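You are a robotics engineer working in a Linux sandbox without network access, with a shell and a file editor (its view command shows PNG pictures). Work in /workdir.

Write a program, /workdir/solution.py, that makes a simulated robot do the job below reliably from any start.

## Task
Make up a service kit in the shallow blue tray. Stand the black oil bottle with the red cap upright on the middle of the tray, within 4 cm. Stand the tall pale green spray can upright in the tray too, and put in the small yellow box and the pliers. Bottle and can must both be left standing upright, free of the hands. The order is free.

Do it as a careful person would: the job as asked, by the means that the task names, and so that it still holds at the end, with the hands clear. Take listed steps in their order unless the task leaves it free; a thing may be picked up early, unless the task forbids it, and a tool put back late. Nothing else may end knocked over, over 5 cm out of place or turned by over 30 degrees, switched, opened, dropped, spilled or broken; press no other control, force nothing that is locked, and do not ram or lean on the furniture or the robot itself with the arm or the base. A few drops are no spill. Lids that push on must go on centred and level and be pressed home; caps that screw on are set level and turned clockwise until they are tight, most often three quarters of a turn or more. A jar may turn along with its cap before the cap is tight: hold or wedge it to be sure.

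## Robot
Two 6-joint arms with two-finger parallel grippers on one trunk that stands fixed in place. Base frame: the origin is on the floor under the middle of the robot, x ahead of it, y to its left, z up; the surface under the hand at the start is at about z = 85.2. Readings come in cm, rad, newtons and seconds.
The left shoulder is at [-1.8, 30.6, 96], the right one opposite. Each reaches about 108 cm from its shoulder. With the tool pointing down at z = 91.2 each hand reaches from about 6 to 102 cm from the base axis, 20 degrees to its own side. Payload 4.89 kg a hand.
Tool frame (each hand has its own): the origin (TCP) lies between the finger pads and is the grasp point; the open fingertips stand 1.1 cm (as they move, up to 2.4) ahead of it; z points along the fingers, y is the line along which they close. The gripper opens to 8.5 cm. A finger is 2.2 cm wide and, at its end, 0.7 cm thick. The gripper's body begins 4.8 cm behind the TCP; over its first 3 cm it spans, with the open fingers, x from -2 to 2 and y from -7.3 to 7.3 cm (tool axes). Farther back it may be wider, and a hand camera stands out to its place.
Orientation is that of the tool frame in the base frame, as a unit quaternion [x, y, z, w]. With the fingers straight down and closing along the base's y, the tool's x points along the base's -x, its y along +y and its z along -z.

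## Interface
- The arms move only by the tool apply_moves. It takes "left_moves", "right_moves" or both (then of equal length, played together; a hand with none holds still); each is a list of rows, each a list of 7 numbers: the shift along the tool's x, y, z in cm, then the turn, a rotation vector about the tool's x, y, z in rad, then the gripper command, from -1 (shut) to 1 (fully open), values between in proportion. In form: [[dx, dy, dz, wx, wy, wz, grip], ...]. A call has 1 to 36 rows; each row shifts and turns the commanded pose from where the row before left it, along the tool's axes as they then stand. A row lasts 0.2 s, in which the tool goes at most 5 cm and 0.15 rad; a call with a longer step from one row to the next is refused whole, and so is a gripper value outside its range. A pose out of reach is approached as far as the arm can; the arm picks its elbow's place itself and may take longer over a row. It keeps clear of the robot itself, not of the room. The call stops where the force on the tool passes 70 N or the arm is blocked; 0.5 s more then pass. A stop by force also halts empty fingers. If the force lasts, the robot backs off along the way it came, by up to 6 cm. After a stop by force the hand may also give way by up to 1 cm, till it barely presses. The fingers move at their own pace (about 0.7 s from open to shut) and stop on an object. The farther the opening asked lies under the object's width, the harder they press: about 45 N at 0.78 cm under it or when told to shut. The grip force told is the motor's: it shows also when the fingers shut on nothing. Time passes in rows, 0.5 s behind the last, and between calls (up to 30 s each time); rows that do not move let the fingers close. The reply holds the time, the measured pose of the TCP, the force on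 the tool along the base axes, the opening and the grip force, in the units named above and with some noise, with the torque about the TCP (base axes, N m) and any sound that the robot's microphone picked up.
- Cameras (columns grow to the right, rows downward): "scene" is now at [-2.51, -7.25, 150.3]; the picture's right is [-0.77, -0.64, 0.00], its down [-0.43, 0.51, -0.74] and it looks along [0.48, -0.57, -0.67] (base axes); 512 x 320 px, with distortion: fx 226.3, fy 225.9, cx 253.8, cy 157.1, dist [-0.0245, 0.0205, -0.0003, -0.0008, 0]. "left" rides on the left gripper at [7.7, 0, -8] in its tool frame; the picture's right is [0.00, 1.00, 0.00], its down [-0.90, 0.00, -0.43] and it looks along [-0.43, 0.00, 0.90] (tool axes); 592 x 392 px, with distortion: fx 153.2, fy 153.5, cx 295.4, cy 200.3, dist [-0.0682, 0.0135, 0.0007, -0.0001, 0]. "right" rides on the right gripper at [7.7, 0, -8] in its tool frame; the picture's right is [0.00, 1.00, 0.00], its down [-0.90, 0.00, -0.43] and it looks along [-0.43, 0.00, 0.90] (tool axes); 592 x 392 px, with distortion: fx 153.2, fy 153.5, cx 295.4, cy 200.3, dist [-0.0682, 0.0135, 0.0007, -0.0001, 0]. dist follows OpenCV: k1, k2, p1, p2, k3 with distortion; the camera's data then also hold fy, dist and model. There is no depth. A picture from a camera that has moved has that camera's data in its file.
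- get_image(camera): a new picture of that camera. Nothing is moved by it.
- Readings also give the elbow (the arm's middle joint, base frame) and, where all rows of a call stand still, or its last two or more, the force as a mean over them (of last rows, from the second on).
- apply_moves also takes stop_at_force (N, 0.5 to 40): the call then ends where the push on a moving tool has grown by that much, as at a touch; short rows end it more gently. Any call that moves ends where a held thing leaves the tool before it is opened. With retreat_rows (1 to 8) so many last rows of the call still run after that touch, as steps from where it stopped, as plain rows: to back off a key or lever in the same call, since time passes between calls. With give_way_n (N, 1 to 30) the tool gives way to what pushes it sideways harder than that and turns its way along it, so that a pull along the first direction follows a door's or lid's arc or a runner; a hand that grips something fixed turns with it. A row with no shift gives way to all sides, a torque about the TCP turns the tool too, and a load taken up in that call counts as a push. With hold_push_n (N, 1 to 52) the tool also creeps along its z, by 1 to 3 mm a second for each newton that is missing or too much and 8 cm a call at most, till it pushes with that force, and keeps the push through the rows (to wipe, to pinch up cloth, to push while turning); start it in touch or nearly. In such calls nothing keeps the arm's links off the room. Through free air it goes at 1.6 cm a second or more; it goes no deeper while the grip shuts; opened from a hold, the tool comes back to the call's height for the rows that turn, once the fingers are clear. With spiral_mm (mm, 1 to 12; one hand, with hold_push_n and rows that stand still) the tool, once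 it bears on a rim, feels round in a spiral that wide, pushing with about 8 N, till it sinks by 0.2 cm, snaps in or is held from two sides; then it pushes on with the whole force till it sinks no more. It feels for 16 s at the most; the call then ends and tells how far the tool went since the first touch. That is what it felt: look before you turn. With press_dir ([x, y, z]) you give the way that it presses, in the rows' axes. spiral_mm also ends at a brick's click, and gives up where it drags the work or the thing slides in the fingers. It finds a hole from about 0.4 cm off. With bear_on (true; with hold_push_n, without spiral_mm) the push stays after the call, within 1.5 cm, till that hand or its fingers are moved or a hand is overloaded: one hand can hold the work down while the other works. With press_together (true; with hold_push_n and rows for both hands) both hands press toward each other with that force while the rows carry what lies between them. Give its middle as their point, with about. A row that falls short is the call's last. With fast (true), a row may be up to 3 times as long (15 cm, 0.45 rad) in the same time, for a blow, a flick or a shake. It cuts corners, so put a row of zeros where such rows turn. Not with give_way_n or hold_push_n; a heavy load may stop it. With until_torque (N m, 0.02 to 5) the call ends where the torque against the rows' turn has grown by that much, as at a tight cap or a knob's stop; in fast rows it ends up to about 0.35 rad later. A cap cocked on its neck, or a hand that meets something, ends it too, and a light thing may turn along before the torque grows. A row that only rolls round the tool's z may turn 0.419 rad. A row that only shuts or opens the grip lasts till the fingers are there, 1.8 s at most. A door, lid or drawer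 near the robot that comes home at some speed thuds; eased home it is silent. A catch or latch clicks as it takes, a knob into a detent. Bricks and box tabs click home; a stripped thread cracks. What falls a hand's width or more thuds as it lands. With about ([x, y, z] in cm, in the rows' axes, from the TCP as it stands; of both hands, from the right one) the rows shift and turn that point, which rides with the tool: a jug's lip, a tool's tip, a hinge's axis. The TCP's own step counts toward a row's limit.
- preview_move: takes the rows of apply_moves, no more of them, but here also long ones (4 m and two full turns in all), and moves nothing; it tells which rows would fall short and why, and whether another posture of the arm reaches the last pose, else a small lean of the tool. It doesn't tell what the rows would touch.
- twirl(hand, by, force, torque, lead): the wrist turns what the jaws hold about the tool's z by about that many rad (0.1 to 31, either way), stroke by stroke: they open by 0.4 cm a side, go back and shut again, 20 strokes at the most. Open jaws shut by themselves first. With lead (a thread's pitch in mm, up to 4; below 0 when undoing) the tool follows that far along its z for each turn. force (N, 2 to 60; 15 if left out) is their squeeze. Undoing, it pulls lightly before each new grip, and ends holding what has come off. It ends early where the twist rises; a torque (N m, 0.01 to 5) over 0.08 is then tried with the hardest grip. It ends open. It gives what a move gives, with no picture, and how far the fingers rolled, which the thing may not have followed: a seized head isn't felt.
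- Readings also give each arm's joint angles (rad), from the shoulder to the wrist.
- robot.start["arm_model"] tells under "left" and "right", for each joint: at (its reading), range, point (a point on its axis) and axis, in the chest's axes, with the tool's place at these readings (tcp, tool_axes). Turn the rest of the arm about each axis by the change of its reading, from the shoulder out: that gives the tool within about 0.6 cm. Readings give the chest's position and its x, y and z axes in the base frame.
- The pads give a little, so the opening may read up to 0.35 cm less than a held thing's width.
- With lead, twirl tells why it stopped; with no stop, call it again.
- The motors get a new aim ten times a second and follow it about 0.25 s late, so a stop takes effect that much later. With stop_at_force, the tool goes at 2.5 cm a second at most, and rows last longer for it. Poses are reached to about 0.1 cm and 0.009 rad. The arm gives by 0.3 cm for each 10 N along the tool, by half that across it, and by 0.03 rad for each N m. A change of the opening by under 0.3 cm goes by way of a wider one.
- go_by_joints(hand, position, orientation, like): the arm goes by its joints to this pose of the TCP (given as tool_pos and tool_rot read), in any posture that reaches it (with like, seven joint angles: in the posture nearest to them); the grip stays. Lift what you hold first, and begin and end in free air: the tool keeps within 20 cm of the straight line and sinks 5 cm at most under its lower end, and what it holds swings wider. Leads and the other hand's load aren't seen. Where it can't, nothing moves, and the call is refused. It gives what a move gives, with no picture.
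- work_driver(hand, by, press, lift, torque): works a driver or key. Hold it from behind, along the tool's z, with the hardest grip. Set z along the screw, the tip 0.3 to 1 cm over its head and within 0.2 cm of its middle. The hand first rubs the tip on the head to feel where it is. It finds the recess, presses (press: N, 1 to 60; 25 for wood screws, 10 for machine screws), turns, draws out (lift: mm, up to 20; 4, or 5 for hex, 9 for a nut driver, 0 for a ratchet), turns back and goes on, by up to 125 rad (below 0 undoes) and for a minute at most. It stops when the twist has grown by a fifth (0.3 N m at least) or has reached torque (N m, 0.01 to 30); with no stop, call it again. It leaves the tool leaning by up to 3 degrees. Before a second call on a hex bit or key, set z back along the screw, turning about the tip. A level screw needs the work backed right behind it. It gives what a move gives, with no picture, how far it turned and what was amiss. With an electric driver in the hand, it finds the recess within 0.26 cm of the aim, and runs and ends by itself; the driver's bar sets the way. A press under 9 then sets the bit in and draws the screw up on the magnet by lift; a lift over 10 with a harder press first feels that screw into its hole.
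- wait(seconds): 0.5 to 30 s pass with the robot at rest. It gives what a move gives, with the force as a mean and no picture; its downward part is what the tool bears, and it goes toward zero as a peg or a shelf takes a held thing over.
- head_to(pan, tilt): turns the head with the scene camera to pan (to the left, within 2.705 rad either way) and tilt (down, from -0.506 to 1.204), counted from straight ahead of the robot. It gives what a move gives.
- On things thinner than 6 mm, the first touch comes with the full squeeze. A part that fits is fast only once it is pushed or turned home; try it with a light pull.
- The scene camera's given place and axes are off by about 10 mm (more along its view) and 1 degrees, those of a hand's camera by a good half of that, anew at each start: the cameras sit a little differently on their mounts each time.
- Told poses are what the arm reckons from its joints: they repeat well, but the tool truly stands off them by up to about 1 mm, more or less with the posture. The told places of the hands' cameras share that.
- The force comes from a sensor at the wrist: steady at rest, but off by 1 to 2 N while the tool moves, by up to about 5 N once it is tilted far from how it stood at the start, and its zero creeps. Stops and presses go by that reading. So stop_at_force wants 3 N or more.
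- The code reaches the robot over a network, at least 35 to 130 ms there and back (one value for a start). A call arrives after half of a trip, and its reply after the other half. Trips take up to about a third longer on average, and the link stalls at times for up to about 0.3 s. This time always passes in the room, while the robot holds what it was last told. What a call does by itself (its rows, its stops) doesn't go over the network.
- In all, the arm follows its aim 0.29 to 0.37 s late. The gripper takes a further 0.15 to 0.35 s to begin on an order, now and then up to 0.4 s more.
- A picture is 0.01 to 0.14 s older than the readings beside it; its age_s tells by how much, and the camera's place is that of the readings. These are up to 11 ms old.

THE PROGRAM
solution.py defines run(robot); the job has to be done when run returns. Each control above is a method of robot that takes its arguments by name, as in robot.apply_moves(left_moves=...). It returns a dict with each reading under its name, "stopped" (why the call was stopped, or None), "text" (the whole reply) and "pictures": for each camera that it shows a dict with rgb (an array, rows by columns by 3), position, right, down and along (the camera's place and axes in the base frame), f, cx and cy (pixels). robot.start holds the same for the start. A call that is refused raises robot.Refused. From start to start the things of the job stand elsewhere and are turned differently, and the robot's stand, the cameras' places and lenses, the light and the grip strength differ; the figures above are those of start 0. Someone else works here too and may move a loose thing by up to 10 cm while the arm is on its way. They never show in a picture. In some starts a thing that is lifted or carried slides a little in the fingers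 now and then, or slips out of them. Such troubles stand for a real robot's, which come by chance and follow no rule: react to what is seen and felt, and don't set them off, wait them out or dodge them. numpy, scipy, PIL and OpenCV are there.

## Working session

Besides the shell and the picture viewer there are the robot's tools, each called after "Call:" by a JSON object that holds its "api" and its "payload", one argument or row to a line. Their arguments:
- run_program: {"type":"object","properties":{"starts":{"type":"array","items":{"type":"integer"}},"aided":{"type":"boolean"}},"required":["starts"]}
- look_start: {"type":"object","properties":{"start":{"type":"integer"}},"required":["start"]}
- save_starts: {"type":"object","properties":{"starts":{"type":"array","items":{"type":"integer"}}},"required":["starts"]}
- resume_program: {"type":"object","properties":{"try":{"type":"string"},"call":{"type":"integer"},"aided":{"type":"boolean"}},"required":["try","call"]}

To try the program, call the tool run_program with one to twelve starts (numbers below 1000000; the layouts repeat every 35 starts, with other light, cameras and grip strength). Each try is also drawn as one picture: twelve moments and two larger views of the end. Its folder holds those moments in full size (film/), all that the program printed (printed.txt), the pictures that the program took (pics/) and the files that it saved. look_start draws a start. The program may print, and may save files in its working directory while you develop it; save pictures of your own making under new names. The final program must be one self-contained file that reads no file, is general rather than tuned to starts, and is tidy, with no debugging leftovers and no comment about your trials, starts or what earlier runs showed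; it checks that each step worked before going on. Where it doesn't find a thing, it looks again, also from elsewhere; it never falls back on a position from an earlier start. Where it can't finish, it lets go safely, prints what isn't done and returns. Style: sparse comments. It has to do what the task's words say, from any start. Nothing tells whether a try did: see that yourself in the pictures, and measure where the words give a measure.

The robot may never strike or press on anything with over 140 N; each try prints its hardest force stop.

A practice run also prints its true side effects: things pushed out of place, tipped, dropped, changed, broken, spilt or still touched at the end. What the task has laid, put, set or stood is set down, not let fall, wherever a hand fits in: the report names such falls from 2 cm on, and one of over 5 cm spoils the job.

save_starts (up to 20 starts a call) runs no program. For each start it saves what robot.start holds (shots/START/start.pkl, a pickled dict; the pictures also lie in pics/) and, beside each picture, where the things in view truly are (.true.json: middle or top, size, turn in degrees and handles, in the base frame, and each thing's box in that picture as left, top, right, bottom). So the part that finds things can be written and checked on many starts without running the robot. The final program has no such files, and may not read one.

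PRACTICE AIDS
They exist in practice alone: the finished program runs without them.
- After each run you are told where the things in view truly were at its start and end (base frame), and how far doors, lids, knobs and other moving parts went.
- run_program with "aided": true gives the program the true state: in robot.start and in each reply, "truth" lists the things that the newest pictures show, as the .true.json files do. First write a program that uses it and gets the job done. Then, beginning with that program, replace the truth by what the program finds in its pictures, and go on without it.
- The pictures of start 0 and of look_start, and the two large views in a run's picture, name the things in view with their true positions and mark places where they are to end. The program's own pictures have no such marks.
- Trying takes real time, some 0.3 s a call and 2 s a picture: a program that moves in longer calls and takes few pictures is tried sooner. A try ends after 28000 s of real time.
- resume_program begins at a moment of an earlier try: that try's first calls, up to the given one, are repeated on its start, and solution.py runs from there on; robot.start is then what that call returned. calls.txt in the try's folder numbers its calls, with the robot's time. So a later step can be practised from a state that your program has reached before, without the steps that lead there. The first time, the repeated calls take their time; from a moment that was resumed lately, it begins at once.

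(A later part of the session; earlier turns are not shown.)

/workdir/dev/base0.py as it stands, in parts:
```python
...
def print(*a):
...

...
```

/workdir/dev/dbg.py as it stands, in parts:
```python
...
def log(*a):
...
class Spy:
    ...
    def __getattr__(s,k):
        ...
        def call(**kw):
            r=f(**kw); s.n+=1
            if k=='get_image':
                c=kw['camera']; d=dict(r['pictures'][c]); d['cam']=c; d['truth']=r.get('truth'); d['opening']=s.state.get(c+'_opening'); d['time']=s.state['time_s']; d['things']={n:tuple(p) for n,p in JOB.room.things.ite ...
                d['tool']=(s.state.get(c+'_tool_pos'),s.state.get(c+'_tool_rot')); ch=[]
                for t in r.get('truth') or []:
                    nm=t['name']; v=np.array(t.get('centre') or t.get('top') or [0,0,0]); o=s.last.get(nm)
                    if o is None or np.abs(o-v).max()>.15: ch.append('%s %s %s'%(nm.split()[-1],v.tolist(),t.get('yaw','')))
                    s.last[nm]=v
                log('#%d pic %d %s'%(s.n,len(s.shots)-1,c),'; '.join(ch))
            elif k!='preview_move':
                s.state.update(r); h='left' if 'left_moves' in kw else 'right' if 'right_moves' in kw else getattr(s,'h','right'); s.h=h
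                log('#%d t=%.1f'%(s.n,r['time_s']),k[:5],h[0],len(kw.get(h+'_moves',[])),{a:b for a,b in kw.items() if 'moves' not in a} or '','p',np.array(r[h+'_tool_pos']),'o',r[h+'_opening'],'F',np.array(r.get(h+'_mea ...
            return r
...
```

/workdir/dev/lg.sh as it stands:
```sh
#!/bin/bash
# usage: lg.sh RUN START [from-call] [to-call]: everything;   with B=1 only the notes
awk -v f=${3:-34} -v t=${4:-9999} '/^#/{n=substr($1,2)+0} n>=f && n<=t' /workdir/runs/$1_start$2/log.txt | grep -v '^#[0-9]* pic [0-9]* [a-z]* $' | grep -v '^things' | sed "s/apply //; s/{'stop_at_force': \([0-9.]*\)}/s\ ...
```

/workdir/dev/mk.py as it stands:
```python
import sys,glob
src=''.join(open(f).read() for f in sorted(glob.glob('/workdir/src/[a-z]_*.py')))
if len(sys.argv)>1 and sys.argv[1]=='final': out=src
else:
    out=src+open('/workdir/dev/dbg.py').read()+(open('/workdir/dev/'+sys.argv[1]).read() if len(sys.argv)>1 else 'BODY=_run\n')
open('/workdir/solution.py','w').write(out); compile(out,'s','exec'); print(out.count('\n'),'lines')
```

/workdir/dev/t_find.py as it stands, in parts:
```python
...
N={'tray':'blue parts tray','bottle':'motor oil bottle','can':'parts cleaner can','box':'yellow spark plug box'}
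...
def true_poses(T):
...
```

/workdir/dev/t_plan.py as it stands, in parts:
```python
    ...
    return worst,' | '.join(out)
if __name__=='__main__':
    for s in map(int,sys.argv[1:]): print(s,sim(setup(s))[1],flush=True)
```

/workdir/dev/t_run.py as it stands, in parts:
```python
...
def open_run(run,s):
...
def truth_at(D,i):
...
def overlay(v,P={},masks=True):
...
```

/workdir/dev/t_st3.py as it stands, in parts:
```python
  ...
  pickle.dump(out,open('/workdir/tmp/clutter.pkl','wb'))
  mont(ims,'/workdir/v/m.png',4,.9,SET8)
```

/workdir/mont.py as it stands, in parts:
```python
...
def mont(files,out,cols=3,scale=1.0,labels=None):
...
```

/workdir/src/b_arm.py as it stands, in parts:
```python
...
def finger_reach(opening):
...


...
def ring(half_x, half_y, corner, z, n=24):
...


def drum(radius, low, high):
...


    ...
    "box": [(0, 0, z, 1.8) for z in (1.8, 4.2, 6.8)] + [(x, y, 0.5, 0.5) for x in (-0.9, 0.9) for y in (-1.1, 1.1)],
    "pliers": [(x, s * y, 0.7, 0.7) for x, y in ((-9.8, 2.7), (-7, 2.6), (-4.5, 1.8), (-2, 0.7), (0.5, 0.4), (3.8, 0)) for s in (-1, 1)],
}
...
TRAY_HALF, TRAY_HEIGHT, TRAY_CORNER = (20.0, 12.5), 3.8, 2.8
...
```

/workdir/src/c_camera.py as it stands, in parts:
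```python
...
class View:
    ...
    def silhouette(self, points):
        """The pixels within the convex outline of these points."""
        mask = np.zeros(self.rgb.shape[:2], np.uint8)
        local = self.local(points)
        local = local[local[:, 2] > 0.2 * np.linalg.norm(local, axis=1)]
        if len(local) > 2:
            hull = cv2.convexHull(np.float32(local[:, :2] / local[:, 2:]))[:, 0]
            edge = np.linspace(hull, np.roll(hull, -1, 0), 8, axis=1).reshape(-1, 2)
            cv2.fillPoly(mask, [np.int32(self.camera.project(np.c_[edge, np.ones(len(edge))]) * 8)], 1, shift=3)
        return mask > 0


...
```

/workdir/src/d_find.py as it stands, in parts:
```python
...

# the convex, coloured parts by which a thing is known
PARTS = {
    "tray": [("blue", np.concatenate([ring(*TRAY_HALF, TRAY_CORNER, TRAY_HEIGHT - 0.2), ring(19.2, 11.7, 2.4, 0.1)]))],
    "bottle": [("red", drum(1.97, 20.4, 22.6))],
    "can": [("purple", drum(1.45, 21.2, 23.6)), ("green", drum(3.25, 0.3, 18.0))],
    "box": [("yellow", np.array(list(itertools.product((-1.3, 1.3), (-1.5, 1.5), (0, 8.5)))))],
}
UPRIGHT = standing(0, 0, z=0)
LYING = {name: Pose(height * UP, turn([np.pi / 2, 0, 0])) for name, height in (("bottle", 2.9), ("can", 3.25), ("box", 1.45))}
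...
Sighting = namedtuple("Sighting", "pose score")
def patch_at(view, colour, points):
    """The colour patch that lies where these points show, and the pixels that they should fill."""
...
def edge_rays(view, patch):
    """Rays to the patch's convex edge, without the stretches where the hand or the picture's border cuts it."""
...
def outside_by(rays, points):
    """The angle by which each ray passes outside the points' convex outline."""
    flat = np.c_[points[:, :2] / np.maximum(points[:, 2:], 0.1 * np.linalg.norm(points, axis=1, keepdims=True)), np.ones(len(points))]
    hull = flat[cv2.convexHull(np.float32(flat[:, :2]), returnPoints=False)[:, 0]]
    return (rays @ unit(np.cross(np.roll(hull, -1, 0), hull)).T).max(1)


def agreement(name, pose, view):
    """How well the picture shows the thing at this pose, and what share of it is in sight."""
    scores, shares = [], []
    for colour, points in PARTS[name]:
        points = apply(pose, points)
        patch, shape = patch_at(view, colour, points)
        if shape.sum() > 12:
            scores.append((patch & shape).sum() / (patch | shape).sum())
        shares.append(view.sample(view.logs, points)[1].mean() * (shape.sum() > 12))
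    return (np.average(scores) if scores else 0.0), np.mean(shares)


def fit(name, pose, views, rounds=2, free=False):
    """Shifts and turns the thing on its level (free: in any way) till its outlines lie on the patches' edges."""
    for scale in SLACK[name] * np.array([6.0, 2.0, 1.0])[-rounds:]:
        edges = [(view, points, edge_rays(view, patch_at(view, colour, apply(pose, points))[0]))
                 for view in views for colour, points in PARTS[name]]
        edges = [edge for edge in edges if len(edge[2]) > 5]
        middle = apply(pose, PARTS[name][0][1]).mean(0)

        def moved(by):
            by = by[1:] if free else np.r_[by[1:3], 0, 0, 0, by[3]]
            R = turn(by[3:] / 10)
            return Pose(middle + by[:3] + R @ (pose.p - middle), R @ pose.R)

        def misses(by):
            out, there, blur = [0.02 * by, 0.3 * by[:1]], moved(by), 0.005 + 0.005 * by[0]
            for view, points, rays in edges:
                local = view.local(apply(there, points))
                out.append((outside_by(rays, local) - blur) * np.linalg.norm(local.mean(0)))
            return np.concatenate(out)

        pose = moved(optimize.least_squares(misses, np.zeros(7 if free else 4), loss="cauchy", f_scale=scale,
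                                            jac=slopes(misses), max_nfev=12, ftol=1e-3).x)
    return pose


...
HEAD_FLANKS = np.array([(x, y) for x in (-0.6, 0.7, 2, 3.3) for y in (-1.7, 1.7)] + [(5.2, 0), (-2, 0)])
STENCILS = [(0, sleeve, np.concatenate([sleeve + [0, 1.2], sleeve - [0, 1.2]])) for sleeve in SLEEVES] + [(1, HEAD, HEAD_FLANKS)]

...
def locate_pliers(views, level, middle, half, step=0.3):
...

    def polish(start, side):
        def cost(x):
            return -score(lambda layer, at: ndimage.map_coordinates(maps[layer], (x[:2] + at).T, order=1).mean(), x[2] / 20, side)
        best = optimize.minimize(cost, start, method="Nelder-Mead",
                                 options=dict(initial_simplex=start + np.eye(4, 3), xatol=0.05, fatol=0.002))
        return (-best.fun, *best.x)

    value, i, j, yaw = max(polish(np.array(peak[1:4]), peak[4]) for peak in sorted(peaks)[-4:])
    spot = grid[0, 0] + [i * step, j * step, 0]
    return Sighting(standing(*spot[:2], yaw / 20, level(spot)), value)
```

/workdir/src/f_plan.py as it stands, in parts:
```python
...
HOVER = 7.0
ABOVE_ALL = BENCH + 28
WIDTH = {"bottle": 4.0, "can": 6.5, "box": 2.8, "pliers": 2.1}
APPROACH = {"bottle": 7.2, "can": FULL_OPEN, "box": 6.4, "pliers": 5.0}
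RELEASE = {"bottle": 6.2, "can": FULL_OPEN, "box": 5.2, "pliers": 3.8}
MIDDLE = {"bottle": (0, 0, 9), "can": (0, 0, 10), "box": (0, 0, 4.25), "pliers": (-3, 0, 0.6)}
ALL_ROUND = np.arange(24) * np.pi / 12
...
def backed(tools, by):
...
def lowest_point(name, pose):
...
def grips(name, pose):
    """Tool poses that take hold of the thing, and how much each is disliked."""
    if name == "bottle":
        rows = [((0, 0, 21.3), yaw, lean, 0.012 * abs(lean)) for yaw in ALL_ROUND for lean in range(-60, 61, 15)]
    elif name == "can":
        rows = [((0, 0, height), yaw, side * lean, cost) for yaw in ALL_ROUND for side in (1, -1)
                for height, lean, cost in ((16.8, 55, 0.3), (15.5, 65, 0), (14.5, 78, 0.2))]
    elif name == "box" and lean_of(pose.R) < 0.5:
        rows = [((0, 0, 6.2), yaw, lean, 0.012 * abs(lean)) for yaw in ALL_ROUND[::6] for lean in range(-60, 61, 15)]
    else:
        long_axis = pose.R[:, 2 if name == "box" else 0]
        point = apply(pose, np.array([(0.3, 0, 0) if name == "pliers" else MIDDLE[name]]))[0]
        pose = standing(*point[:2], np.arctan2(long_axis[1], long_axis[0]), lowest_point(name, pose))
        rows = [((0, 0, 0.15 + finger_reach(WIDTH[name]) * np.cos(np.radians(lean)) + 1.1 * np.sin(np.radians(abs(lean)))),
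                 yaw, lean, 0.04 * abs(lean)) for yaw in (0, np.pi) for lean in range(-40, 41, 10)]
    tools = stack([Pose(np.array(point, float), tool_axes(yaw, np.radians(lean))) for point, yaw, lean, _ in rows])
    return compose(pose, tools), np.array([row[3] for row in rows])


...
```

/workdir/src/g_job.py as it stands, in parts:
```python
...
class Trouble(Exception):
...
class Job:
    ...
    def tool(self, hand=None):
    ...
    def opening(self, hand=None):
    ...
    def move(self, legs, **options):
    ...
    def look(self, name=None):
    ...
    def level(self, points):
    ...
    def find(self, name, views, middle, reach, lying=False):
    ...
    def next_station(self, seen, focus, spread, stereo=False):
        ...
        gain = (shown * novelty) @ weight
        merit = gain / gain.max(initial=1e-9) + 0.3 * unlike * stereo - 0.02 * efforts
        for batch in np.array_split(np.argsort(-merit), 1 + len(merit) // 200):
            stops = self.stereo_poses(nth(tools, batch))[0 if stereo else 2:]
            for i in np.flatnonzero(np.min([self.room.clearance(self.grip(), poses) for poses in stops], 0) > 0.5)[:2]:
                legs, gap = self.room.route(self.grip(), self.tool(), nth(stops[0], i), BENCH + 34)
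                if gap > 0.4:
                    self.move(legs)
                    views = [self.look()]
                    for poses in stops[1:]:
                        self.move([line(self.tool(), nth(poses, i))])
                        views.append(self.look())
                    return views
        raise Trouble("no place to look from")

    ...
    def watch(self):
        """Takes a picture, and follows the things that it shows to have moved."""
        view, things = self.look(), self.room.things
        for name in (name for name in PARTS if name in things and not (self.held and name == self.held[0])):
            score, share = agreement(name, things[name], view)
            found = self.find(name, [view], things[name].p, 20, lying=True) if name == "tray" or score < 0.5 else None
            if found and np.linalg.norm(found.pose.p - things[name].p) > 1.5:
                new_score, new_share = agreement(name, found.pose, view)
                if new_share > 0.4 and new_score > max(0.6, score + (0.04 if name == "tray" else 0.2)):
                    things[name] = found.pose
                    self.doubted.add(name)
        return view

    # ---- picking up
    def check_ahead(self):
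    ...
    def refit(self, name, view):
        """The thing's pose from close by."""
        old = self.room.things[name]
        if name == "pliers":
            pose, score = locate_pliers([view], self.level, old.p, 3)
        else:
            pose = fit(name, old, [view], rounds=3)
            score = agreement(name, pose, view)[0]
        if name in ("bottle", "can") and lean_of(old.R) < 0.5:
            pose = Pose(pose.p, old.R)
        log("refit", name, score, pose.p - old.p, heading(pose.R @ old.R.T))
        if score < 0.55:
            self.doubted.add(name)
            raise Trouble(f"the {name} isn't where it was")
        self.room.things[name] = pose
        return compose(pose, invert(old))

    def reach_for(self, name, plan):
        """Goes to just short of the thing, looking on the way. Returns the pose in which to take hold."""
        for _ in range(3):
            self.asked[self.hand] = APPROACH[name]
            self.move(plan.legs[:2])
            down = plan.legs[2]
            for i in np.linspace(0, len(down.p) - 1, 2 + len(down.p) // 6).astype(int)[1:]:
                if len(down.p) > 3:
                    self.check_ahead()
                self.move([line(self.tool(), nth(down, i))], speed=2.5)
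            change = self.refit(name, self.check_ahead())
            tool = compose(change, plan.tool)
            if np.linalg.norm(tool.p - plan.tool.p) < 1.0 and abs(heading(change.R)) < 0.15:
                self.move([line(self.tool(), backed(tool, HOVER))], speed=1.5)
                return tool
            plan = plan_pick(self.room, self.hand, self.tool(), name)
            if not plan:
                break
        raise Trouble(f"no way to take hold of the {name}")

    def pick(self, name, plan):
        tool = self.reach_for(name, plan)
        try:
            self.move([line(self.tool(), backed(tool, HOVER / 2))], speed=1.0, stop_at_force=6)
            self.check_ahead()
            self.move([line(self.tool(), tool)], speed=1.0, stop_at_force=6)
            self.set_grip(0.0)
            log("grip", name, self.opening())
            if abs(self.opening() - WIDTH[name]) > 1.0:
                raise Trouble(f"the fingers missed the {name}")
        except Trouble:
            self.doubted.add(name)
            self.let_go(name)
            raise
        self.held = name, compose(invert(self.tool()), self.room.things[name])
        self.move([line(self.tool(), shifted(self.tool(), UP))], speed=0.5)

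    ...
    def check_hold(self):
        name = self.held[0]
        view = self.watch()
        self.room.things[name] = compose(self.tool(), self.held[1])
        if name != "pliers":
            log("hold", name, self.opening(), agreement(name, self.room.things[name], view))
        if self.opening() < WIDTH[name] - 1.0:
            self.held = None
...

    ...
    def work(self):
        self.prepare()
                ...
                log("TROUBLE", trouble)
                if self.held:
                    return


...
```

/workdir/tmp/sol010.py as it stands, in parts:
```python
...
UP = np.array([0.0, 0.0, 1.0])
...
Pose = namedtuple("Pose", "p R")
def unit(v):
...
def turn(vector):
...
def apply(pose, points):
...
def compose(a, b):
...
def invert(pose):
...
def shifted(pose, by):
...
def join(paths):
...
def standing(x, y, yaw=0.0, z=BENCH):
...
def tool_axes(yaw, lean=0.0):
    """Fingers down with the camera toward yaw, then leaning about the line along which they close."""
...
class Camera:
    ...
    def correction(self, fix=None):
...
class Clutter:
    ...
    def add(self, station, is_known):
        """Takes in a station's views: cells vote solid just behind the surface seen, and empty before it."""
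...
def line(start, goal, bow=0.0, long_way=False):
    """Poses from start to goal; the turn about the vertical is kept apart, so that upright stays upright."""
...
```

```bash
cd /workdir && cat > dev/ed.py <<'E'
def sub(f,a,b):
    f='/workdir/'+f; s=open(f).read(); assert s.count(a)==1,(f,a,s.count(a)); open(f,'w').write(s.replace(a,b))
def cut(f,a,b,new):
    f='/workdir/'+f; s=open(f).read(); assert s.count(a)==1,(f,a,s.count(a)); i=s.index(a); j=s.index(b,i+1) if b else len(s); open(f,'w').write(s[:i]+new+s[j:])
E
cd dev && python - <<'E'
from ed import *
f='src/d_find.py'
sub(f,'''# the convex, coloured''','''def dense(outline, n=4):
    return np.linspace(outline, np.roll(outline, -1, 0), n, endpoint=False, axis=1).reshape(-1, outline.shape[-1])


# the convex, coloured''')
sub(f,'''np.concatenate([ring(*TRAY_HALF, TRAY_CORNER, TRAY_HEIGHT - 0.2), ring(19.2, 11.7, 2.4, 0.1)]))],''','''np.r_[dense(ring(*TRAY_HALF, TRAY_CORNER, TRAY_HEIGHT - 0.2)), dense(ring(19.2, 11.7, 2.4, 0.1))])],''')
sub(f,'''UPRIGHT = standing''','''CAN_TOP = np.r_[drum(3.2, 18.3, 19.0), drum(1.4, 21.0, 23.6)]
UPRIGHT = standing''')
sub(f,'''    flat = np.c_[points[:, :2] / np.maximum''','''    ahead = points[:, 2] > 0.15 * np.linalg.norm(points, axis=1)
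    points = points[ahead] if ahead.sum() > 5 else points
    flat = np.c_[points[:, :2] / np.maximum''')
sub(f,'''        patch, shape = patch_at(view, colour, points)
        if shape.sum() > 12:''','''        patch, shape = patch_at(view, colour, points)
        if colour == "green":
            shape &= patch | ~view.silhouette(apply(pose, CAN_TOP))
        if shape.sum() > 12:''')
sub(f,'''def fit(name''','''def edge_match(name, pose, view):
    """The share of the patch's edge that lies on the thing's outline."""
    colour, points = PARTS[name][0]
    points = apply(pose, points)
    rays, local = edge_rays(view, patch_at(view, colour, points)[0]), view.local(points)
    misses = np.abs(outside_by(rays, local) - 0.005) * np.linalg.norm(local.mean(0))
    return (misses < 0.7).sum() / max(len(rays), 15)


def fit(name''')
sub(f,"return (-best.fun, *best.x)","return (-best.fun, *best.x, side)")
sub(f,"value, i, j, yaw = max(","value, i, j, yaw, side = max(")
sub(f,"    return Sighting(standing(*spot[:2], yaw / 20, level(spot)), value)","    return Sighting(compose(standing(*spot[:2], yaw / 20, level(spot)), UPRIGHT if side > 0 else OVERTURNED), value)")
sub(f,"STENCILS = [","OVERTURNED = Pose(1.2 * UP, turn([np.pi, 0, 0]))\nSTENCILS = [")
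sub('src/c_camera.py',"local[:, 2] > 0.2 * np.linalg.norm","local[:, 2] > 0.15 * np.linalg.norm")
sub('src/b_arm.py','''[(x, s * y, 0.7, 0.7) for x, y in ((-9.8, 2.7), (-7, 2.6), (-4.5, 1.8), (-2, 0.7), (0.5, 0.4), (3.8, 0)) for s in (-1, 1)],''',
'''[(x, y, 0.6, 0.6) for x, y in ((-9.9, 3), (-8.3, 3), (-6.6, 2.7), (-4.8, 2.1), (-8.4, -1.9), (-6.3, -1.8), (-4, -1.7),
                                             (-2.3, 0), (0, 0.5), (0, -0.5), (2, 0), (3.9, 0))],''')
f='src/f_plan.py'
sub(f,'"pliers": 2.1}','"pliers": 1.1}'); sub(f,'"pliers": 5.0}','"pliers": 2.7}'); sub(f,'"pliers": 3.8}','"pliers": 2.3}')
sub(f,'"pliers": (-3, 0, 0.6)}','"pliers": (-3, 0.5, 0.6)}\nSLEEVE_GRIP = (-4.6, -1.7, 0.6)')
cut(f,'''    else:
        long_axis''','    tools = stack','''    else:
        long_axis = pose.R[:, 2 if name == "box" else 0]
        point = apply(pose, np.array([SLEEVE_GRIP if name == "pliers" else MIDDLE[name]]))[0]
        pose = standing(*point[:2], np.arctan2(long_axis[1], long_axis[0]), lowest_point(name, pose))
        rows = [((0, 0, 0.12 + 1.1 * np.sin(np.radians(abs(lean)))) - finger_reach(WIDTH[name]) * tool_axes(yaw, np.radians(lean))[:, 2],
                 yaw, lean, 0.002 * lean ** 2) for yaw in (0, np.pi) for lean in range(-32, 33, 8)]
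''')
f='src/g_job.py'
cut(f,'''        for name in (name for name in PARTS if name in things and not''','        return view\n','''        for name in (name for name in PARTS if name in things and not (self.held and name == self.held[0])):
            judge = edge_match if name == "tray" else lambda *args: agreement(*args)[0]
            score = judge(name, things[name], view)
            found = self.find(name, [view], things[name].p, 20, lying=True) if score < 0.55 else None
            if found and found.score > 0.3 and displacement(name, things[name], found.pose) > 1.5:
                log("watch", name, score, judge(name, found.pose, view), found.pose.p)
                if judge(name, found.pose, view) > max(0.6, score + 0.25):
                    things[name] = found.pose
                    self.doubted.add(name)
''')
sub('src/d_find.py','''def fit(name''','''def displacement(name, one, other):
    """How far the thing's outline has moved between two poses."""
    points = PARTS[name][-1][1]
    return np.linalg.norm(apply(one, points)[:, None] - apply(other, points), axis=-1).min(1).max()


def fit(name''')
sub(f,'''        self.room.things[name] = pose
        return compose(pose, invert(old))''','''        return pose''')
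sub(f,'''            change = self.refit(name, self.check_ahead())
''','''            pose = self.refit(name, self.check_ahead())
            change, self.room.things[name] = compose(pose, invert(self.room.things[name])), pose
''')
sub(f,'''            self.move([line(self.tool(), backed(tool, HOVER / 2))], speed=1.0, stop_at_force=6)
            self.check_ahead()
            self.move([line(self.tool(), tool)], speed=1.0, stop_at_force=6)
''','''            for by in (HOVER / 2, 0):
                self.move([line(self.tool(), backed(tool, by))], speed=1.0, stop_at_force=6)
                if np.linalg.norm(self.refit(name, self.check_ahead()).p - self.room.things[name].p) > 1.0:
                    raise Trouble(f"the {name} has moved")
''')
sub(f,'''            log("grip", name, self.opening())
            if abs(self.opening() - WIDTH[name]) > 1.0:''','''            log("grip", name, self.opening()); self.look()
            if abs(self.opening() - WIDTH[name]) > 0.8:''')
sub(f,"self.opening() < WIDTH[name] - 1.0","self.opening() < WIDTH[name] - 0.8")
sub(f,"if score < 0.55:\n            self.doubted","if score < 0.45:\n            self.doubted")
sub(f,'''                if self.held:
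                    return''','''                if self.held or "clear way" in str(trouble):
                    return''')
sub('dev/dbg.py',"log('#%d pic %d %s'%(s.n,len(s.shots)-1,c),'; '.join(ch))","""if JOB.held:
                    T=JOB.tool(); key=dict(box=('box',),can=('can','button'),bottle=('bottle','lid'),pliers=('pliers',))[JOB.held[0]]; ch=[x for x in ch if x.split()[0] not in key+('handle',)]
                    for t in r.get('truth') or []:
                        if t['name'].split()[-1] in key:
                            v=(np.array(t['centre'])-T.p); o=s.inhand.setdefault(t['name'],T.R.T@v); dv=v-T.R@o
                            if np.abs(dv).max()>.25: ch.append('SLID %s %s'%(t['name'].split()[-1],np.round(dv,1).tolist()))
                else: s.inhand={}
                log('#%d pic %d %s'%(s.n,len(s.shots)-1,c),'; '.join(ch))""")
sub(f,'''log("grip", name, self.opening()); self.look()''','''log("grip", name, self.opening())''')
sub(f,'''        self.move([line(self.tool(), shifted(self.tool(), UP))], speed=0.5)''','''        self.look()
        self.move([line(self.tool(), shifted(self.tool(), UP))], speed=0.5)''')
E
cd .. && python dev/mk.py && cd dev && python - <<'E'
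from t_run import *
for s in (1,9):
    D,V=open_run('010',s); out=[]
    for i in range(15,min(54,len(D['shots']))):
        v=V(i); P=true_poses(truth_at(D,i)); f=S.fit('tray',P['tray'],[v])
        out.append('%d:%.2f/%.2f/%.1f'%(i,S.edge_match('tray',P['tray'],v),S.edge_match('tray',f,v),S.displacement('tray',f,P['tray'])))
    print(s,' '.join(out))
print(S.agreement('can',true_poses(truth_at(D,34))['can'],V(34)))
E
```

```text
1444 lines
1 15:0.53/1.00/1.6 16:0.44/0.00/3.5 17:0.00/0.00/0.0 18:0.00/0.00/0.0 19:0.98/1.00/0.4 20:0.71/0.93/1.0 21:0.75/0.94/1.4 22:0.75/0.96/1.9 23:0.69/0.78/0.3 24:0.67/0.93/0.6 25:0.56/0.96/1.6 26:0.83/0.90/0.3 27:0.78/0.84/0.2 28:0.58/0.96/1.7 29:0.49/0.93/2.6 30:0.50/0.00/5.9 31:0.56/0.00/7.7 32:0.54/0.16/38.6 33:0.53/0.00/5.3 34:0.55/1.00/0.7 35:0.57/0.94/1.1 36:0.65/1.00/0.6 37:0.48/0.65/0.5 38:0.98/0.92/0.6 39:0.78/0.78/0.4 40:0.83/0.83/0.5 41:0.61/0.77/0.9 42:0.62/0.78/0.8 43:0.84/0.78/0.4 44:0.76/0.76/0.3 45:0.93/1.00/0.8 46:0.86/1.00/1.0 47:0.87/1.00/1.0 48:0.89/0.95/0.9 49:0.85/0.94/0.8 50:0.82/0.93/0.7 51:0.78/0.92/0.6 52:0.89/0.97/0.2 53:0.86/0.98/0.4
9 15:0.75/0.97/1.7 16:0.18/0.00/7.2 17:0.14/0.00/12.8 18:0.00/0.00/0.0 19:0.00/0.00/0.0 20:0.00/1.00/5.1 21:1.00/1.00/0.3 22:0.88/0.94/3.4 23:1.00/1.00/0.4 24:0.86/0.93/0.5 25:0.61/0.59/1.6 26:0.09/0.39/14.7 27:0.00/0.08/15.0 28:0.00/1.00/10.2 29:0.06/0.57/7.3 30:0.95/0.96/0.2 31:0.85/0.92/0.3 32:0.96/0.98/0.3 33:0.98/1.00/0.2 34:1.00/1.00/0.2 35:0.98/1.00/0.3 36:0.98/0.98/0.1 37:0.96/1.00/0.1 38:1.00/1.00/0.3 39:1.00/1.00/0.2 40:1.00/1.00/0.0 41:0.98/0.98/0.1 42:1.00/1.00/0.3 43:1.00/1.00/0.2 44:1.00/1.00/0.1 45:0.98/0.98/0.2 46:1.00/1.00/0.3 47:0.98/1.00/0.2 48:0.98/1.00/0.0 49:0.98/1.00/0.2 50:1.00/1.00/0.3 51:0.96/1.00/0.2 52:1.00/1.00/0.1 53:1.00/1.00/0.2
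(np.float64(0.6867075039361223), np.float64(1.0))
```

```bash
cd /workdir/dev && cat > t_fix.py <<'E'
from t_run import *
from scipy import optimize
def true_fix(D,V,idx,lens=False):
    E=[]
    for i in idx:
        v=V(i); P=true_poses(truth_at(D,i)); held=D['shots'][i].get('held')
        for n in ('tray','bottle','can','box'):
            if n not in P or held or truth_at(D,i)[N[n]]['centre']!=truth_at(D,14)[N[n]]['centre']: continue
            c,pts=S.PARTS[n][0]; pts=S.apply(P[n],pts)
            if S.agreement(n,P[n],v)[0]<.5: continue
            r=S.edge_rays(v,S.patch_at(v,c,pts)[0])
            if len(r)>8: E.append((v.told,pts,r if n=='tray' else r[::2]))
    cam=v.camera
    def res(x):
        o=[]
        for told,pts,r in E:
            p=S.compose(told,cam.correction(x[:6]))
            if lens: u=r[:,:2]/r[:,2:]; r=S.unit(np.c_[u*(1+x[7]+x[8]*(u*u).sum(1,keepdims=True)),np.ones(len(u))])
            o.append((S.outside_by(r,(pts-p.p)@p.R)-x[6])/.004)
        return np.concatenate(o)
    x0=np.r_[cam.fix,.004,0,0]; r=optimize.least_squares(res,x0,loss='cauchy',x_scale=[1,1,1,.01,.01,.01,.01,.01,.01],diff_step=None)
    return r.x,np.median(abs(res(x0))),np.median(abs(r.fun)),cam.fix
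if __name__=='__main__':
  np.set_printoptions(precision=3,suppress=True,linewidth=150)
  for s in map(int,sys.argv[2:]):
    D,V=open_run(sys.argv[1],s); idx=list(range(2,15,3))+list(range(15,min(32,len(D['shots']))))
    for lens in (0,1):
        x,a,b,f=true_fix(D,V,idx,lens); print(s,'self',f,'true',x,'%.2f %.2f'%(a,b))
E
python t_fix.py 010 1 9
```

```text
1 self [ 0.536  0.332 -1.271 -0.001  0.    -0.007] true [ 0.516  0.137 -0.425 -0.001 -0.002 -0.001  0.003  0.     0.   ] 2.24 1.41
1 self [ 0.536  0.332 -1.271 -0.001  0.    -0.007] true [ 0.538  0.125 -0.994 -0.002 -0.003  0.002  0.002 -0.022  0.004] 2.24 1.25
9 self [ 0.06  -0.101 -0.11  -0.    -0.007 -0.004] true [-0.139  0.062  0.284  0.001 -0.007 -0.006  0.005  0.     0.   ] 2.42 1.59
9 self [ 0.06  -0.101 -0.11  -0.    -0.007 -0.004] true [-0.148  0.063  0.234  0.002 -0.006 -0.007  0.004 -0.012  0.003] 2.42 1.54
```

Call:
{"api": "run_program", "payload": {
  "starts": [1,9,3,5],
  "aided": true
}}

```text
start 1: the program ran to its end; ended at 159 s after 87 calls; force stops 0; side effects: none; picture: runs/013_start1/film.png
truly, at the start (base frame, cm): motor oil bottle middle [50.0, -31.0, 96.3], turned 90.0 degrees; blue tray top [34.0, -53.3, 85.6], turned 92.0 degrees; parts cleaner can middle [66.4, -81.1, 95.7], turned -129.0 degrees; yellow spark plug box middle [33.0, -24.3, 89.4], turned -87.0 degrees; blue parts tray middle [34.0, -53.3, 87.1], turned 92.0 degrees; blue pliers middle [73.0, -55.0, 85.7], turned -180.0 degrees; lid middle [50.0, -31.0, 106.7], turned 90.0 degrees; sliding vice jaw middle [63.0, -24.3, 96.0], slid to 0.8 (shut 0.0, open 8.0); vice handle middle [61.6, -15.0, 86.3], turned to 576.0 degrees (shut 0.0, open 5760.0); oily rag middle [59.1, -51.2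, 89.5], turned 130.0 degrees; spray button middle [66.4, -81.1, 107.6], slid to -0.0 (shut 0.0, open 0.3); pliers handle middle [71.4, -56.7, 85.7], turned to -0.0 degrees (shut 0.0, open 32.0)
truly, at the end (base frame, cm): motor oil bottle middle [50.0, -31.0, 96.3], turned 90.0 degrees; blue tray top [34.0, -53.3, 85.6], turned 92.0 degrees; parts cleaner can middle [66.4, -81.1, 95.7], turned -129.0 degrees; yellow spark plug box middle [39.7, -66.6, 89.8], turned -118.0 degrees; blue parts tray middle [34.0, -53.3, 87.1], turned 92.0 degrees; blue pliers middle [33.8, -38.1, 86.1], turned -136.0 degrees; spray button middle [66.4, -81.1, 107.6], slid to -0.0 (shut 0.0, open 0.3); oily rag middle [59.1, -51.2, 89.5], turned 130.0 degrees; flywheel cover middle [98.7, -72.6, 89.0], turned 128.0 degrees
truly, parts that move: sliding vice jaw slides from 0 (shut) to 80 (open) mm: 8 at the start, 8 to 8 on the way, 8 at the end; vice handle turns from 0 (shut) to 5760 (open) degrees: 576 at the start, 576 to 576 on the way, 576 at the end; spray button slides from 0 (shut) to 3 (open) mm: -0 at the start, -0 to -0 on the way, -0 at the end; pliers handle turns from 0 (shut) to 32 (open) degrees: -0 at the start, -0 to 25.4 on the way, 19.7 at the end
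Not done: ['can', 'bottle']

start 9: the program ran to its end; ended at 311 s after 157 calls; force stops 0; side effects: none; picture: runs/013_start9/film.png
truly, at the start (base frame, cm): motor oil bottle middle [34.4, -44.9, 96.3], turned -72.0 degrees; blue tray top [34.3, -74.7, 85.6], turned -88.0 degrees; parts cleaner can middle [55.1, -80.0, 95.7], turned 148.0 degrees; yellow spark plug box middle [32.0, -28.9, 89.4], turned -65.0 degrees; blue parts tray middle [34.3, -74.7, 87.1], turned -88.0 degrees; blue pliers middle [73.0, -60.0, 85.7], turned -180.0 degrees; lid middle [34.4, -44.9, 106.7], turned -72.0 degrees; sliding vice jaw middle [63.0, -29.3, 96.0], slid to 0.8 (shut 0.0, open 8.0); oily rag middle [59.1, -56.2, 89.5], turned 130.0 degrees; spray button middle [55.1, -80.0, 107.6], slid to -0.0 (shut 0.0, open 0.3); vice handle middle [61.6, -20.0, 86.3], turned to 576.0 degrees (shut 0.0, open 5760.0)
truly, at the end (base frame, cm): motor oil bottle middle [34.4, -44.9, 96.3], turned -72.0 degrees; blue tray top [34.3, -74.7, 85.6], turned -88.0 degrees; parts cleaner can middle [55.1, -80.0, 95.7], turned 148.0 degrees; yellow spark plug box middle [32.0, -28.9, 89.4], turned -65.0 degrees; blue parts tray middle [34.3, -74.7, 87.1], turned -88.0 degrees; blue pliers middle [73.0, -60.0, 85.7], turned -180.0 degrees; pliers handle middle [71.4, -61.7, 85.7], turned to -0.0 degrees (shut 0.0, open 32.0); oily rag middle [59.1, -56.2, 89.5], turned 130.0 degrees; spray button middle [55.1, -80.0, 107.6], slid to -0.0 (shut 0.0, open 0.3); sliding vice jaw middle [63.0, -29.3, 96.0], slid to 0.8 (shut 0.0, open 8.0); flywheel cover middle [98.7, -77.6, 89.0], turned 128.0 degrees; torn carton flap middle [89.8, -34.9, 90.9], turned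 90.0 degrees; lid middle [34.4, -44.9, 106.7], turned -72.0 degrees
truly, parts that move: sliding vice jaw slides from 0 (shut) to 80 (open) mm: 8 at the start, 8 to 8 on the way, 8 at the end; spray button slides from 0 (shut) to 3 (open) mm: -0 at the start, -0 to -0 on the way, -0 at the end; vice handle turns from 0 (shut) to 5760 (open) degrees: 576 at the start, 576 to 576 on the way, 576 at the end; pliers handle turns from 0 (shut) to 32 (open) degrees: -0 at the start, -0 to -0 on the way, -0 at the end
Not done: ['pliers', 'box', 'can', 'bottle']

start 3: the program ran to its end; ended at 97 s after 47 calls; force stops 0; side effects: none; picture: runs/013_start3/film.png
truly, at the start (base frame, cm): motor oil bottle middle [50.0, -31.0, 96.3], turned 90.0 degrees; blue tray top [34.0, -53.3, 85.6], turned 92.0 degrees; parts cleaner can middle [74.2, -76.0, 95.7], turned 35.0 degrees; yellow spark plug box middle [34.2, -23.9, 89.4], turned -124.0 degrees; blue parts tray middle [34.0, -53.3, 87.1], turned 92.0 degrees; blue pliers middle [73.0, -55.0, 85.7], turned -180.0 degrees; lid middle [50.0, -31.0, 106.7], turned 90.0 degrees; oily rag middle [59.1, -51.2, 89.5], turned 130.0 degrees; sliding vice jaw middle [63.0, -24.3, 96.0], slid to 0.8 (shut 0.0, open 8.0); vice handle middle [61.6, -15.0, 86.3], turned to 576.0 degrees (shut 0.0, open 5760.0); pliers handle middle [71.4, -56.7, 85.7], turned to -0.0 degrees (shut 0.0, open 32.0)
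truly, at the end (base frame, cm): motor oil bottle middle [50.0, -31.0, 96.3], turned 90.0 degrees; blue tray top [34.0, -53.3, 85.6], turned 92.0 degrees; parts cleaner can middle [74.2, -76.0, 95.7], turned 35.0 degrees; yellow spark plug box middle [34.2, -23.9, 89.4], turned -124.0 degrees; blue parts tray middle [34.0, -53.3, 87.1], turned 92.0 degrees; blue pliers middle [73.1, -55.5, 85.7], turned 171.0 degrees; pliers handle middle [71.1, -57.0, 85.7], turned to 2.2 degrees (shut 0.0, open 32.0); oily rag middle [59.1, -51.2, 89.5], turned 130.0 degrees; spray button middle [74.2, -76.0, 107.6], slid to -0.0 (shut 0.0, open 0.3); sliding vice jaw middle [63.0, -24.3, 96.0], slid to 0.8 (shut 0.0, open 8.0); flywheel cover middle [98.7, -72.6, 89.0], turned 128.0 degrees; torn carton flap middle [89.8, -29.9, 90.9], turned 90.0 degrees; lid middle [50.0, -31.0, 106.7], turned 90.0 degrees; vice handle middle [61.6, -15.0, 86.3], turned to 576.0 degrees (shut 0.0, open 5760.0)
truly, parts that move: sliding vice jaw slides from 0 (shut) to 80 (open) mm: 8 at the start, 8 to 8 on the way, 8 at the end; vice handle turns from 0 (shut) to 5760 (open) degrees: 576 at the start, 576 to 576 on the way, 576 at the end; pliers handle turns from 0 (shut) to 32 (open) degrees: -0 at the start, -0 to 2.4 on the way, 2.2 at the end; spray button slides from 0 (shut) to 3 (open) mm: -0 at the start, -0 to -0 on the way, -0 at the end
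Not done: ['pliers', 'box', 'can', 'bottle']

start 5: the program ran to its end; ended at 225 s after 108 calls; force stops 0; side effects: none; picture: runs/013_start5/film.png
truly, at the start (base frame, cm): motor oil bottle middle [40.9, -28.2, 96.3], turned -76.0 degrees; blue tray top [34.9, -66.2, 85.6], turned -89.0 degrees; parts cleaner can middle [62.0, -73.3, 95.7], turned -138.0 degrees; yellow spark plug box middle [32.5, -36.7, 89.4], turned 178.0 degrees; blue parts tray middle [34.9, -66.2, 87.1], turned -89.0 degrees; blue pliers middle [73.0, -55.0, 85.7], turned -180.0 degrees; lid middle [40.9, -28.2, 106.7], turned -76.0 degrees; oily rag middle [59.1, -51.2, 89.5], turned 130.0 degrees; spray button middle [62.0, -73.3, 107.6], slid to -0.0 (shut 0.0, open 0.3); sliding vice jaw middle [63.0, -24.3, 96.0], slid to 0.8 (shut 0.0, open 8.0); vice handle middle [61.6, -15.0, 86.3], turned to 576.0 degrees (shut 0.0, open 5760.0); pliers handle middle [71.4, -56.7, 85.7], turned to -0.0 degrees (shut 0.0, open 32.0)
truly, at the end (base frame, cm): motor oil bottle middle [40.9, -28.2, 96.3], turned -76.0 degrees; blue tray top [34.9, -66.2, 85.6], turned -89.0 degrees; parts cleaner can middle [62.0, -73.3, 95.7], turned -138.0 degrees; yellow spark plug box middle [30.2, -78.2, 89.8], turned -103.0 degrees; blue parts tray middle [34.9, -66.2, 87.1], turned -89.0 degrees; spray button middle [62.0, -73.3, 107.6], slid to -0.0 (shut 0.0, open 0.3); oily rag middle [59.1, -51.2, 89.5], turned 130.0 degrees; flywheel cover middle [98.7, -72.6, 89.0], turned 128.0 degrees
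truly, parts that move: spray button slides from 0 (shut) to 3 (open) mm: -0 at the start, -0 to -0 on the way, -0 at the end; sliding vice jaw slides from 0 (shut) to 80 (open) mm: 8 at the start, 8 to 8 on the way, 8 at the end; vice handle turns from 0 (shut) to 5760 (open) degrees: 576 at the start, 576 to 576 on the way, 576 at the end; pliers handle turns from 0 (shut) to 32 (open) degrees: -0 at the start, -0 to 15 on the way, 15 at the end
Not done: ['pliers', 'can', 'bottle']
```

```bash
cd /workdir && for s in 1 9 3 5; do echo "=== $s"; B=1 dev/lg.sh 013 $s | head -42; done
```

```text
=== 1
#35 pic 15 right cover [98.7,-72.6,89.0] 128.0; flap [89.8,-29.9,90.9] 90.0
watch tray 0.42 0.11 [33.51,-55.04,85.2]
refit pliers 1.41 [-0.2,-0.15,0.0] 0.0
refit pliers 1.35 [0.25,-0.07,0.0] 0.02
refit pliers 1.34 [0.28,-0.08,0.0] 0.01
grip pliers 1.08
carry 1.14 [33.27,-42.18,88.35] 11.55
watch tray 0.39 0.0 [34.02,-56.19,85.2]
#54 pic 24 right SLID pliers [0.4,1.0,-1.7]
down TOUCH11 [0.12,0.0,0.84]
#58 pic 25 right pliers [33.8,-38.1,86.1] -136.0; handle [34.2,-41.4,86.1] 
options [('box',(1.8),[0.0,-0.7,-0.7])]
refit box 0.87 [0.05,-0.15,0.0] 0.01
refit box 0.9 [-0.02,0.02,0.0] 0.02
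refit box 0.9 [-0.01,0.08,0.0] -0.01
grip box 3.0
hold box 3.0 ((0.9476082004555809),(0.25))
carry 1.8 [39.59,-66.57,91.79] 5.64
hold box 3.0 ((0.9546850998463902),(0.25))
hold box 3.0 ((0.934887459807074),(0.25))
hold box 3.0 ((0.9336),(0.25))
down TOUCH14 [0.02,-0.07,0.01]
#83 pic 36 right box [39.7,-66.6,89.8] -118.0
options [('can',(0.9),[-0.6,-0.6,-0.6])]
watch tray 0.5 0.94 [32.43,-53.9,85.2]
TROUBLE moved: tray
TROUBLE no place to look from
=== 9
#35 pic 15 right handle [71.4,-61.7,85.7] ; cover [98.7,-77.6,89.0] 128.0; flap [89.8,-34.9,90.9] 90.0
watch tray 0.43 0.98 [32.26,-73.61,85.2]
TROUBLE moved: tray
options [('pliers',(1.2),[0.0,0.0,-1.0])]
watch tray 0.43 0.95 [32.29,-73.59,85.2]
watch tray 0.38 0.97 [32.25,-73.62,85.2]
watch tray 0.37 0.98 [32.46,-73.69,85.2]
watch tray 0.36 0.98 [32.24,-73.59,85.2]
watch tray 0.37 0.97 [32.19,-73.58,85.2]
watch tray 0.36 0.97 [32.27,-73.59,85.2]
watch tray 0.41 0.97 [32.24,-73.59,85.2]
watch tray 0.37 0.98 [32.25,-73.58,85.2]
watch tray 0.36 0.95 [32.25,-73.59,85.2]
watch tray 0.38 0.97 [32.17,-73.59,85.2]
watch tray 0.38 0.97 [32.27,-73.6,85.2]
watch tray 0.36 0.96 [32.27,-73.59,85.2]
watch tray 0.36 0.95 [32.23,-73.62,85.2]
watch tray 0.36 0.97 [32.24,-73.59,85.2]
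watch tray 0.37 0.98 [32.24,-73.59,85.2]
=== 3
#35 pic 15 right cover [98.7,-72.6,89.0] 128.0; flap [89.8,-29.9,90.9] 90.0
watch tray 0.42 0.0 [34.46,-56.34,85.2]
refit pliers 1.7 [-0.09,-0.21,0.0] -0.02
refit pliers 1.51 [0.15,0.1,0.0] 0.03
refit pliers 1.41 [0.38,0.45,0.0] 0.07
grip pliers 0.95
TROUBLE stopped in row 5 (right hand): the held thing left the tool; the commanded pose is now the measured one
=== 5
options [('pliers',(1.2),[0.0,0.0,-1.0])]
#36 pic 15 right cover [98.7,-72.6,89.0] 128.0; flap [89.8,-29.9,90.9] 90.0
refit pliers 1.76 [-0.36,0.13,0.0] -0.02
#43 pic 18 right pliers [75.9,-47.0,85.7] 180.0; handle [74.0,-49.4,85.7] 
refit pliers 0.48 [3.14,3.51,0.0] -0.17
TROUBLE the pliers has moved
options [('box',(1.3),[0.0,0.7,-0.7])]
refit box 0.95 [-0.07,-0.08,0.0] -0.01
refit box 0.97 [0.05,0.0,0.0] 0.0
refit box 0.95 [0.08,-0.08,0.0] 0.03
grip box 2.61
hold box 2.61 ((0.9447632711621234),(0.25))
carry 1.71 [30.13,-78.09,91.81] 5.64
hold box 2.61 ((0.9117647058823529),(0.25))
hold box 2.61 ((0.9419642857142857),(0.25))
hold box 2.61 ((0.9449404761904762),(0.25))
down TOUCH13 [0.05,-0.02,-0.01]
#80 pic 34 right box [30.2,-78.2,89.8] -103.0
options [('can',(1.9),[0.4,-0.8,-0.4])]
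refit can 0.22 [-1.2,3.09,0.0] 0.0
TROUBLE the can isn't where it was
options [('can',(1.9),[0.7,-0.6,-0.4])]
watch can 0.45 0.41 [60.6,-72.01,85.2]
refit can 0.25 [-0.11,-0.28,0.0] 0.0
options [('can',(1.9),[-0.7,-0.3,-0.6])]
watch tray 0.51 0.08 [30.59,-56.35,85.2]
refit can 0.57 [0.19,0.11,0.0] 0.0
watch tray 0.54 0.52 [30.54,-55.36,85.2]
refit can 0.42 [0.69,0.45,0.0] 0.0
TROUBLE no place to look from
```

```bash
cd /workdir/dev && grep -h -B2 -m1 "watch tray" ../runs/013_start9/log.txt | cut -c1-150; grep -B1 "refit can" ../runs/013_start5/log.txt | grep pic; python - <<'E'
from t_run import *
import re
ims=[]
def add(s,idx):
    D,V=open_run('013',s); print(s,np.round(D['fix'],3))
    for i in idx: ims.append(overlay(V(i),true_poses(truth_at(D,i)),0)); cv2.putText(ims[-1],'%d:%d'%(s,i),(4,16),0,.6,(0,255,0),2)
L=open('/workdir/runs/013_start5/log.txt').read().split('\n'); c=[int(L[i-1].split()[2]) if 'pic' in L[i-1] else int(L[i-2].split()[2]) for i,l in enumerate(L) if l.startswith('refit can')]
add(9,[15]); add(5,c[:2]+c[3:4]+[19,20]); add(3,[19,20]); add(1,[25])
mont(ims,'/workdir/v/m.png',3,1)
E
```

```text
#36 t=84.1 apply r 6  p [69.79, -60.99, 104.0] o 2.68 F [0.2, -0.2, 0.8] q1 -0.49  
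#37 pic 16 right 
watch tray 0.43 0.98 [32.26, -73.61, 85.2]
#86 pic 37 right 
#96 pic 42 right 
9 [ 0.009 -0.122 -0.177 -0.001 -0.006 -0.004]
5 [ 0.189 -0.513 -0.574 -0.005 -0.006  0.002]
3 [ 0.225 -0.156  0.19  -0.006  0.002  0.004]
1 [ 5.370e-01  3.030e-01 -1.197e+00 -1.000e-03 -1.000e-03 -5.000e-03]
```

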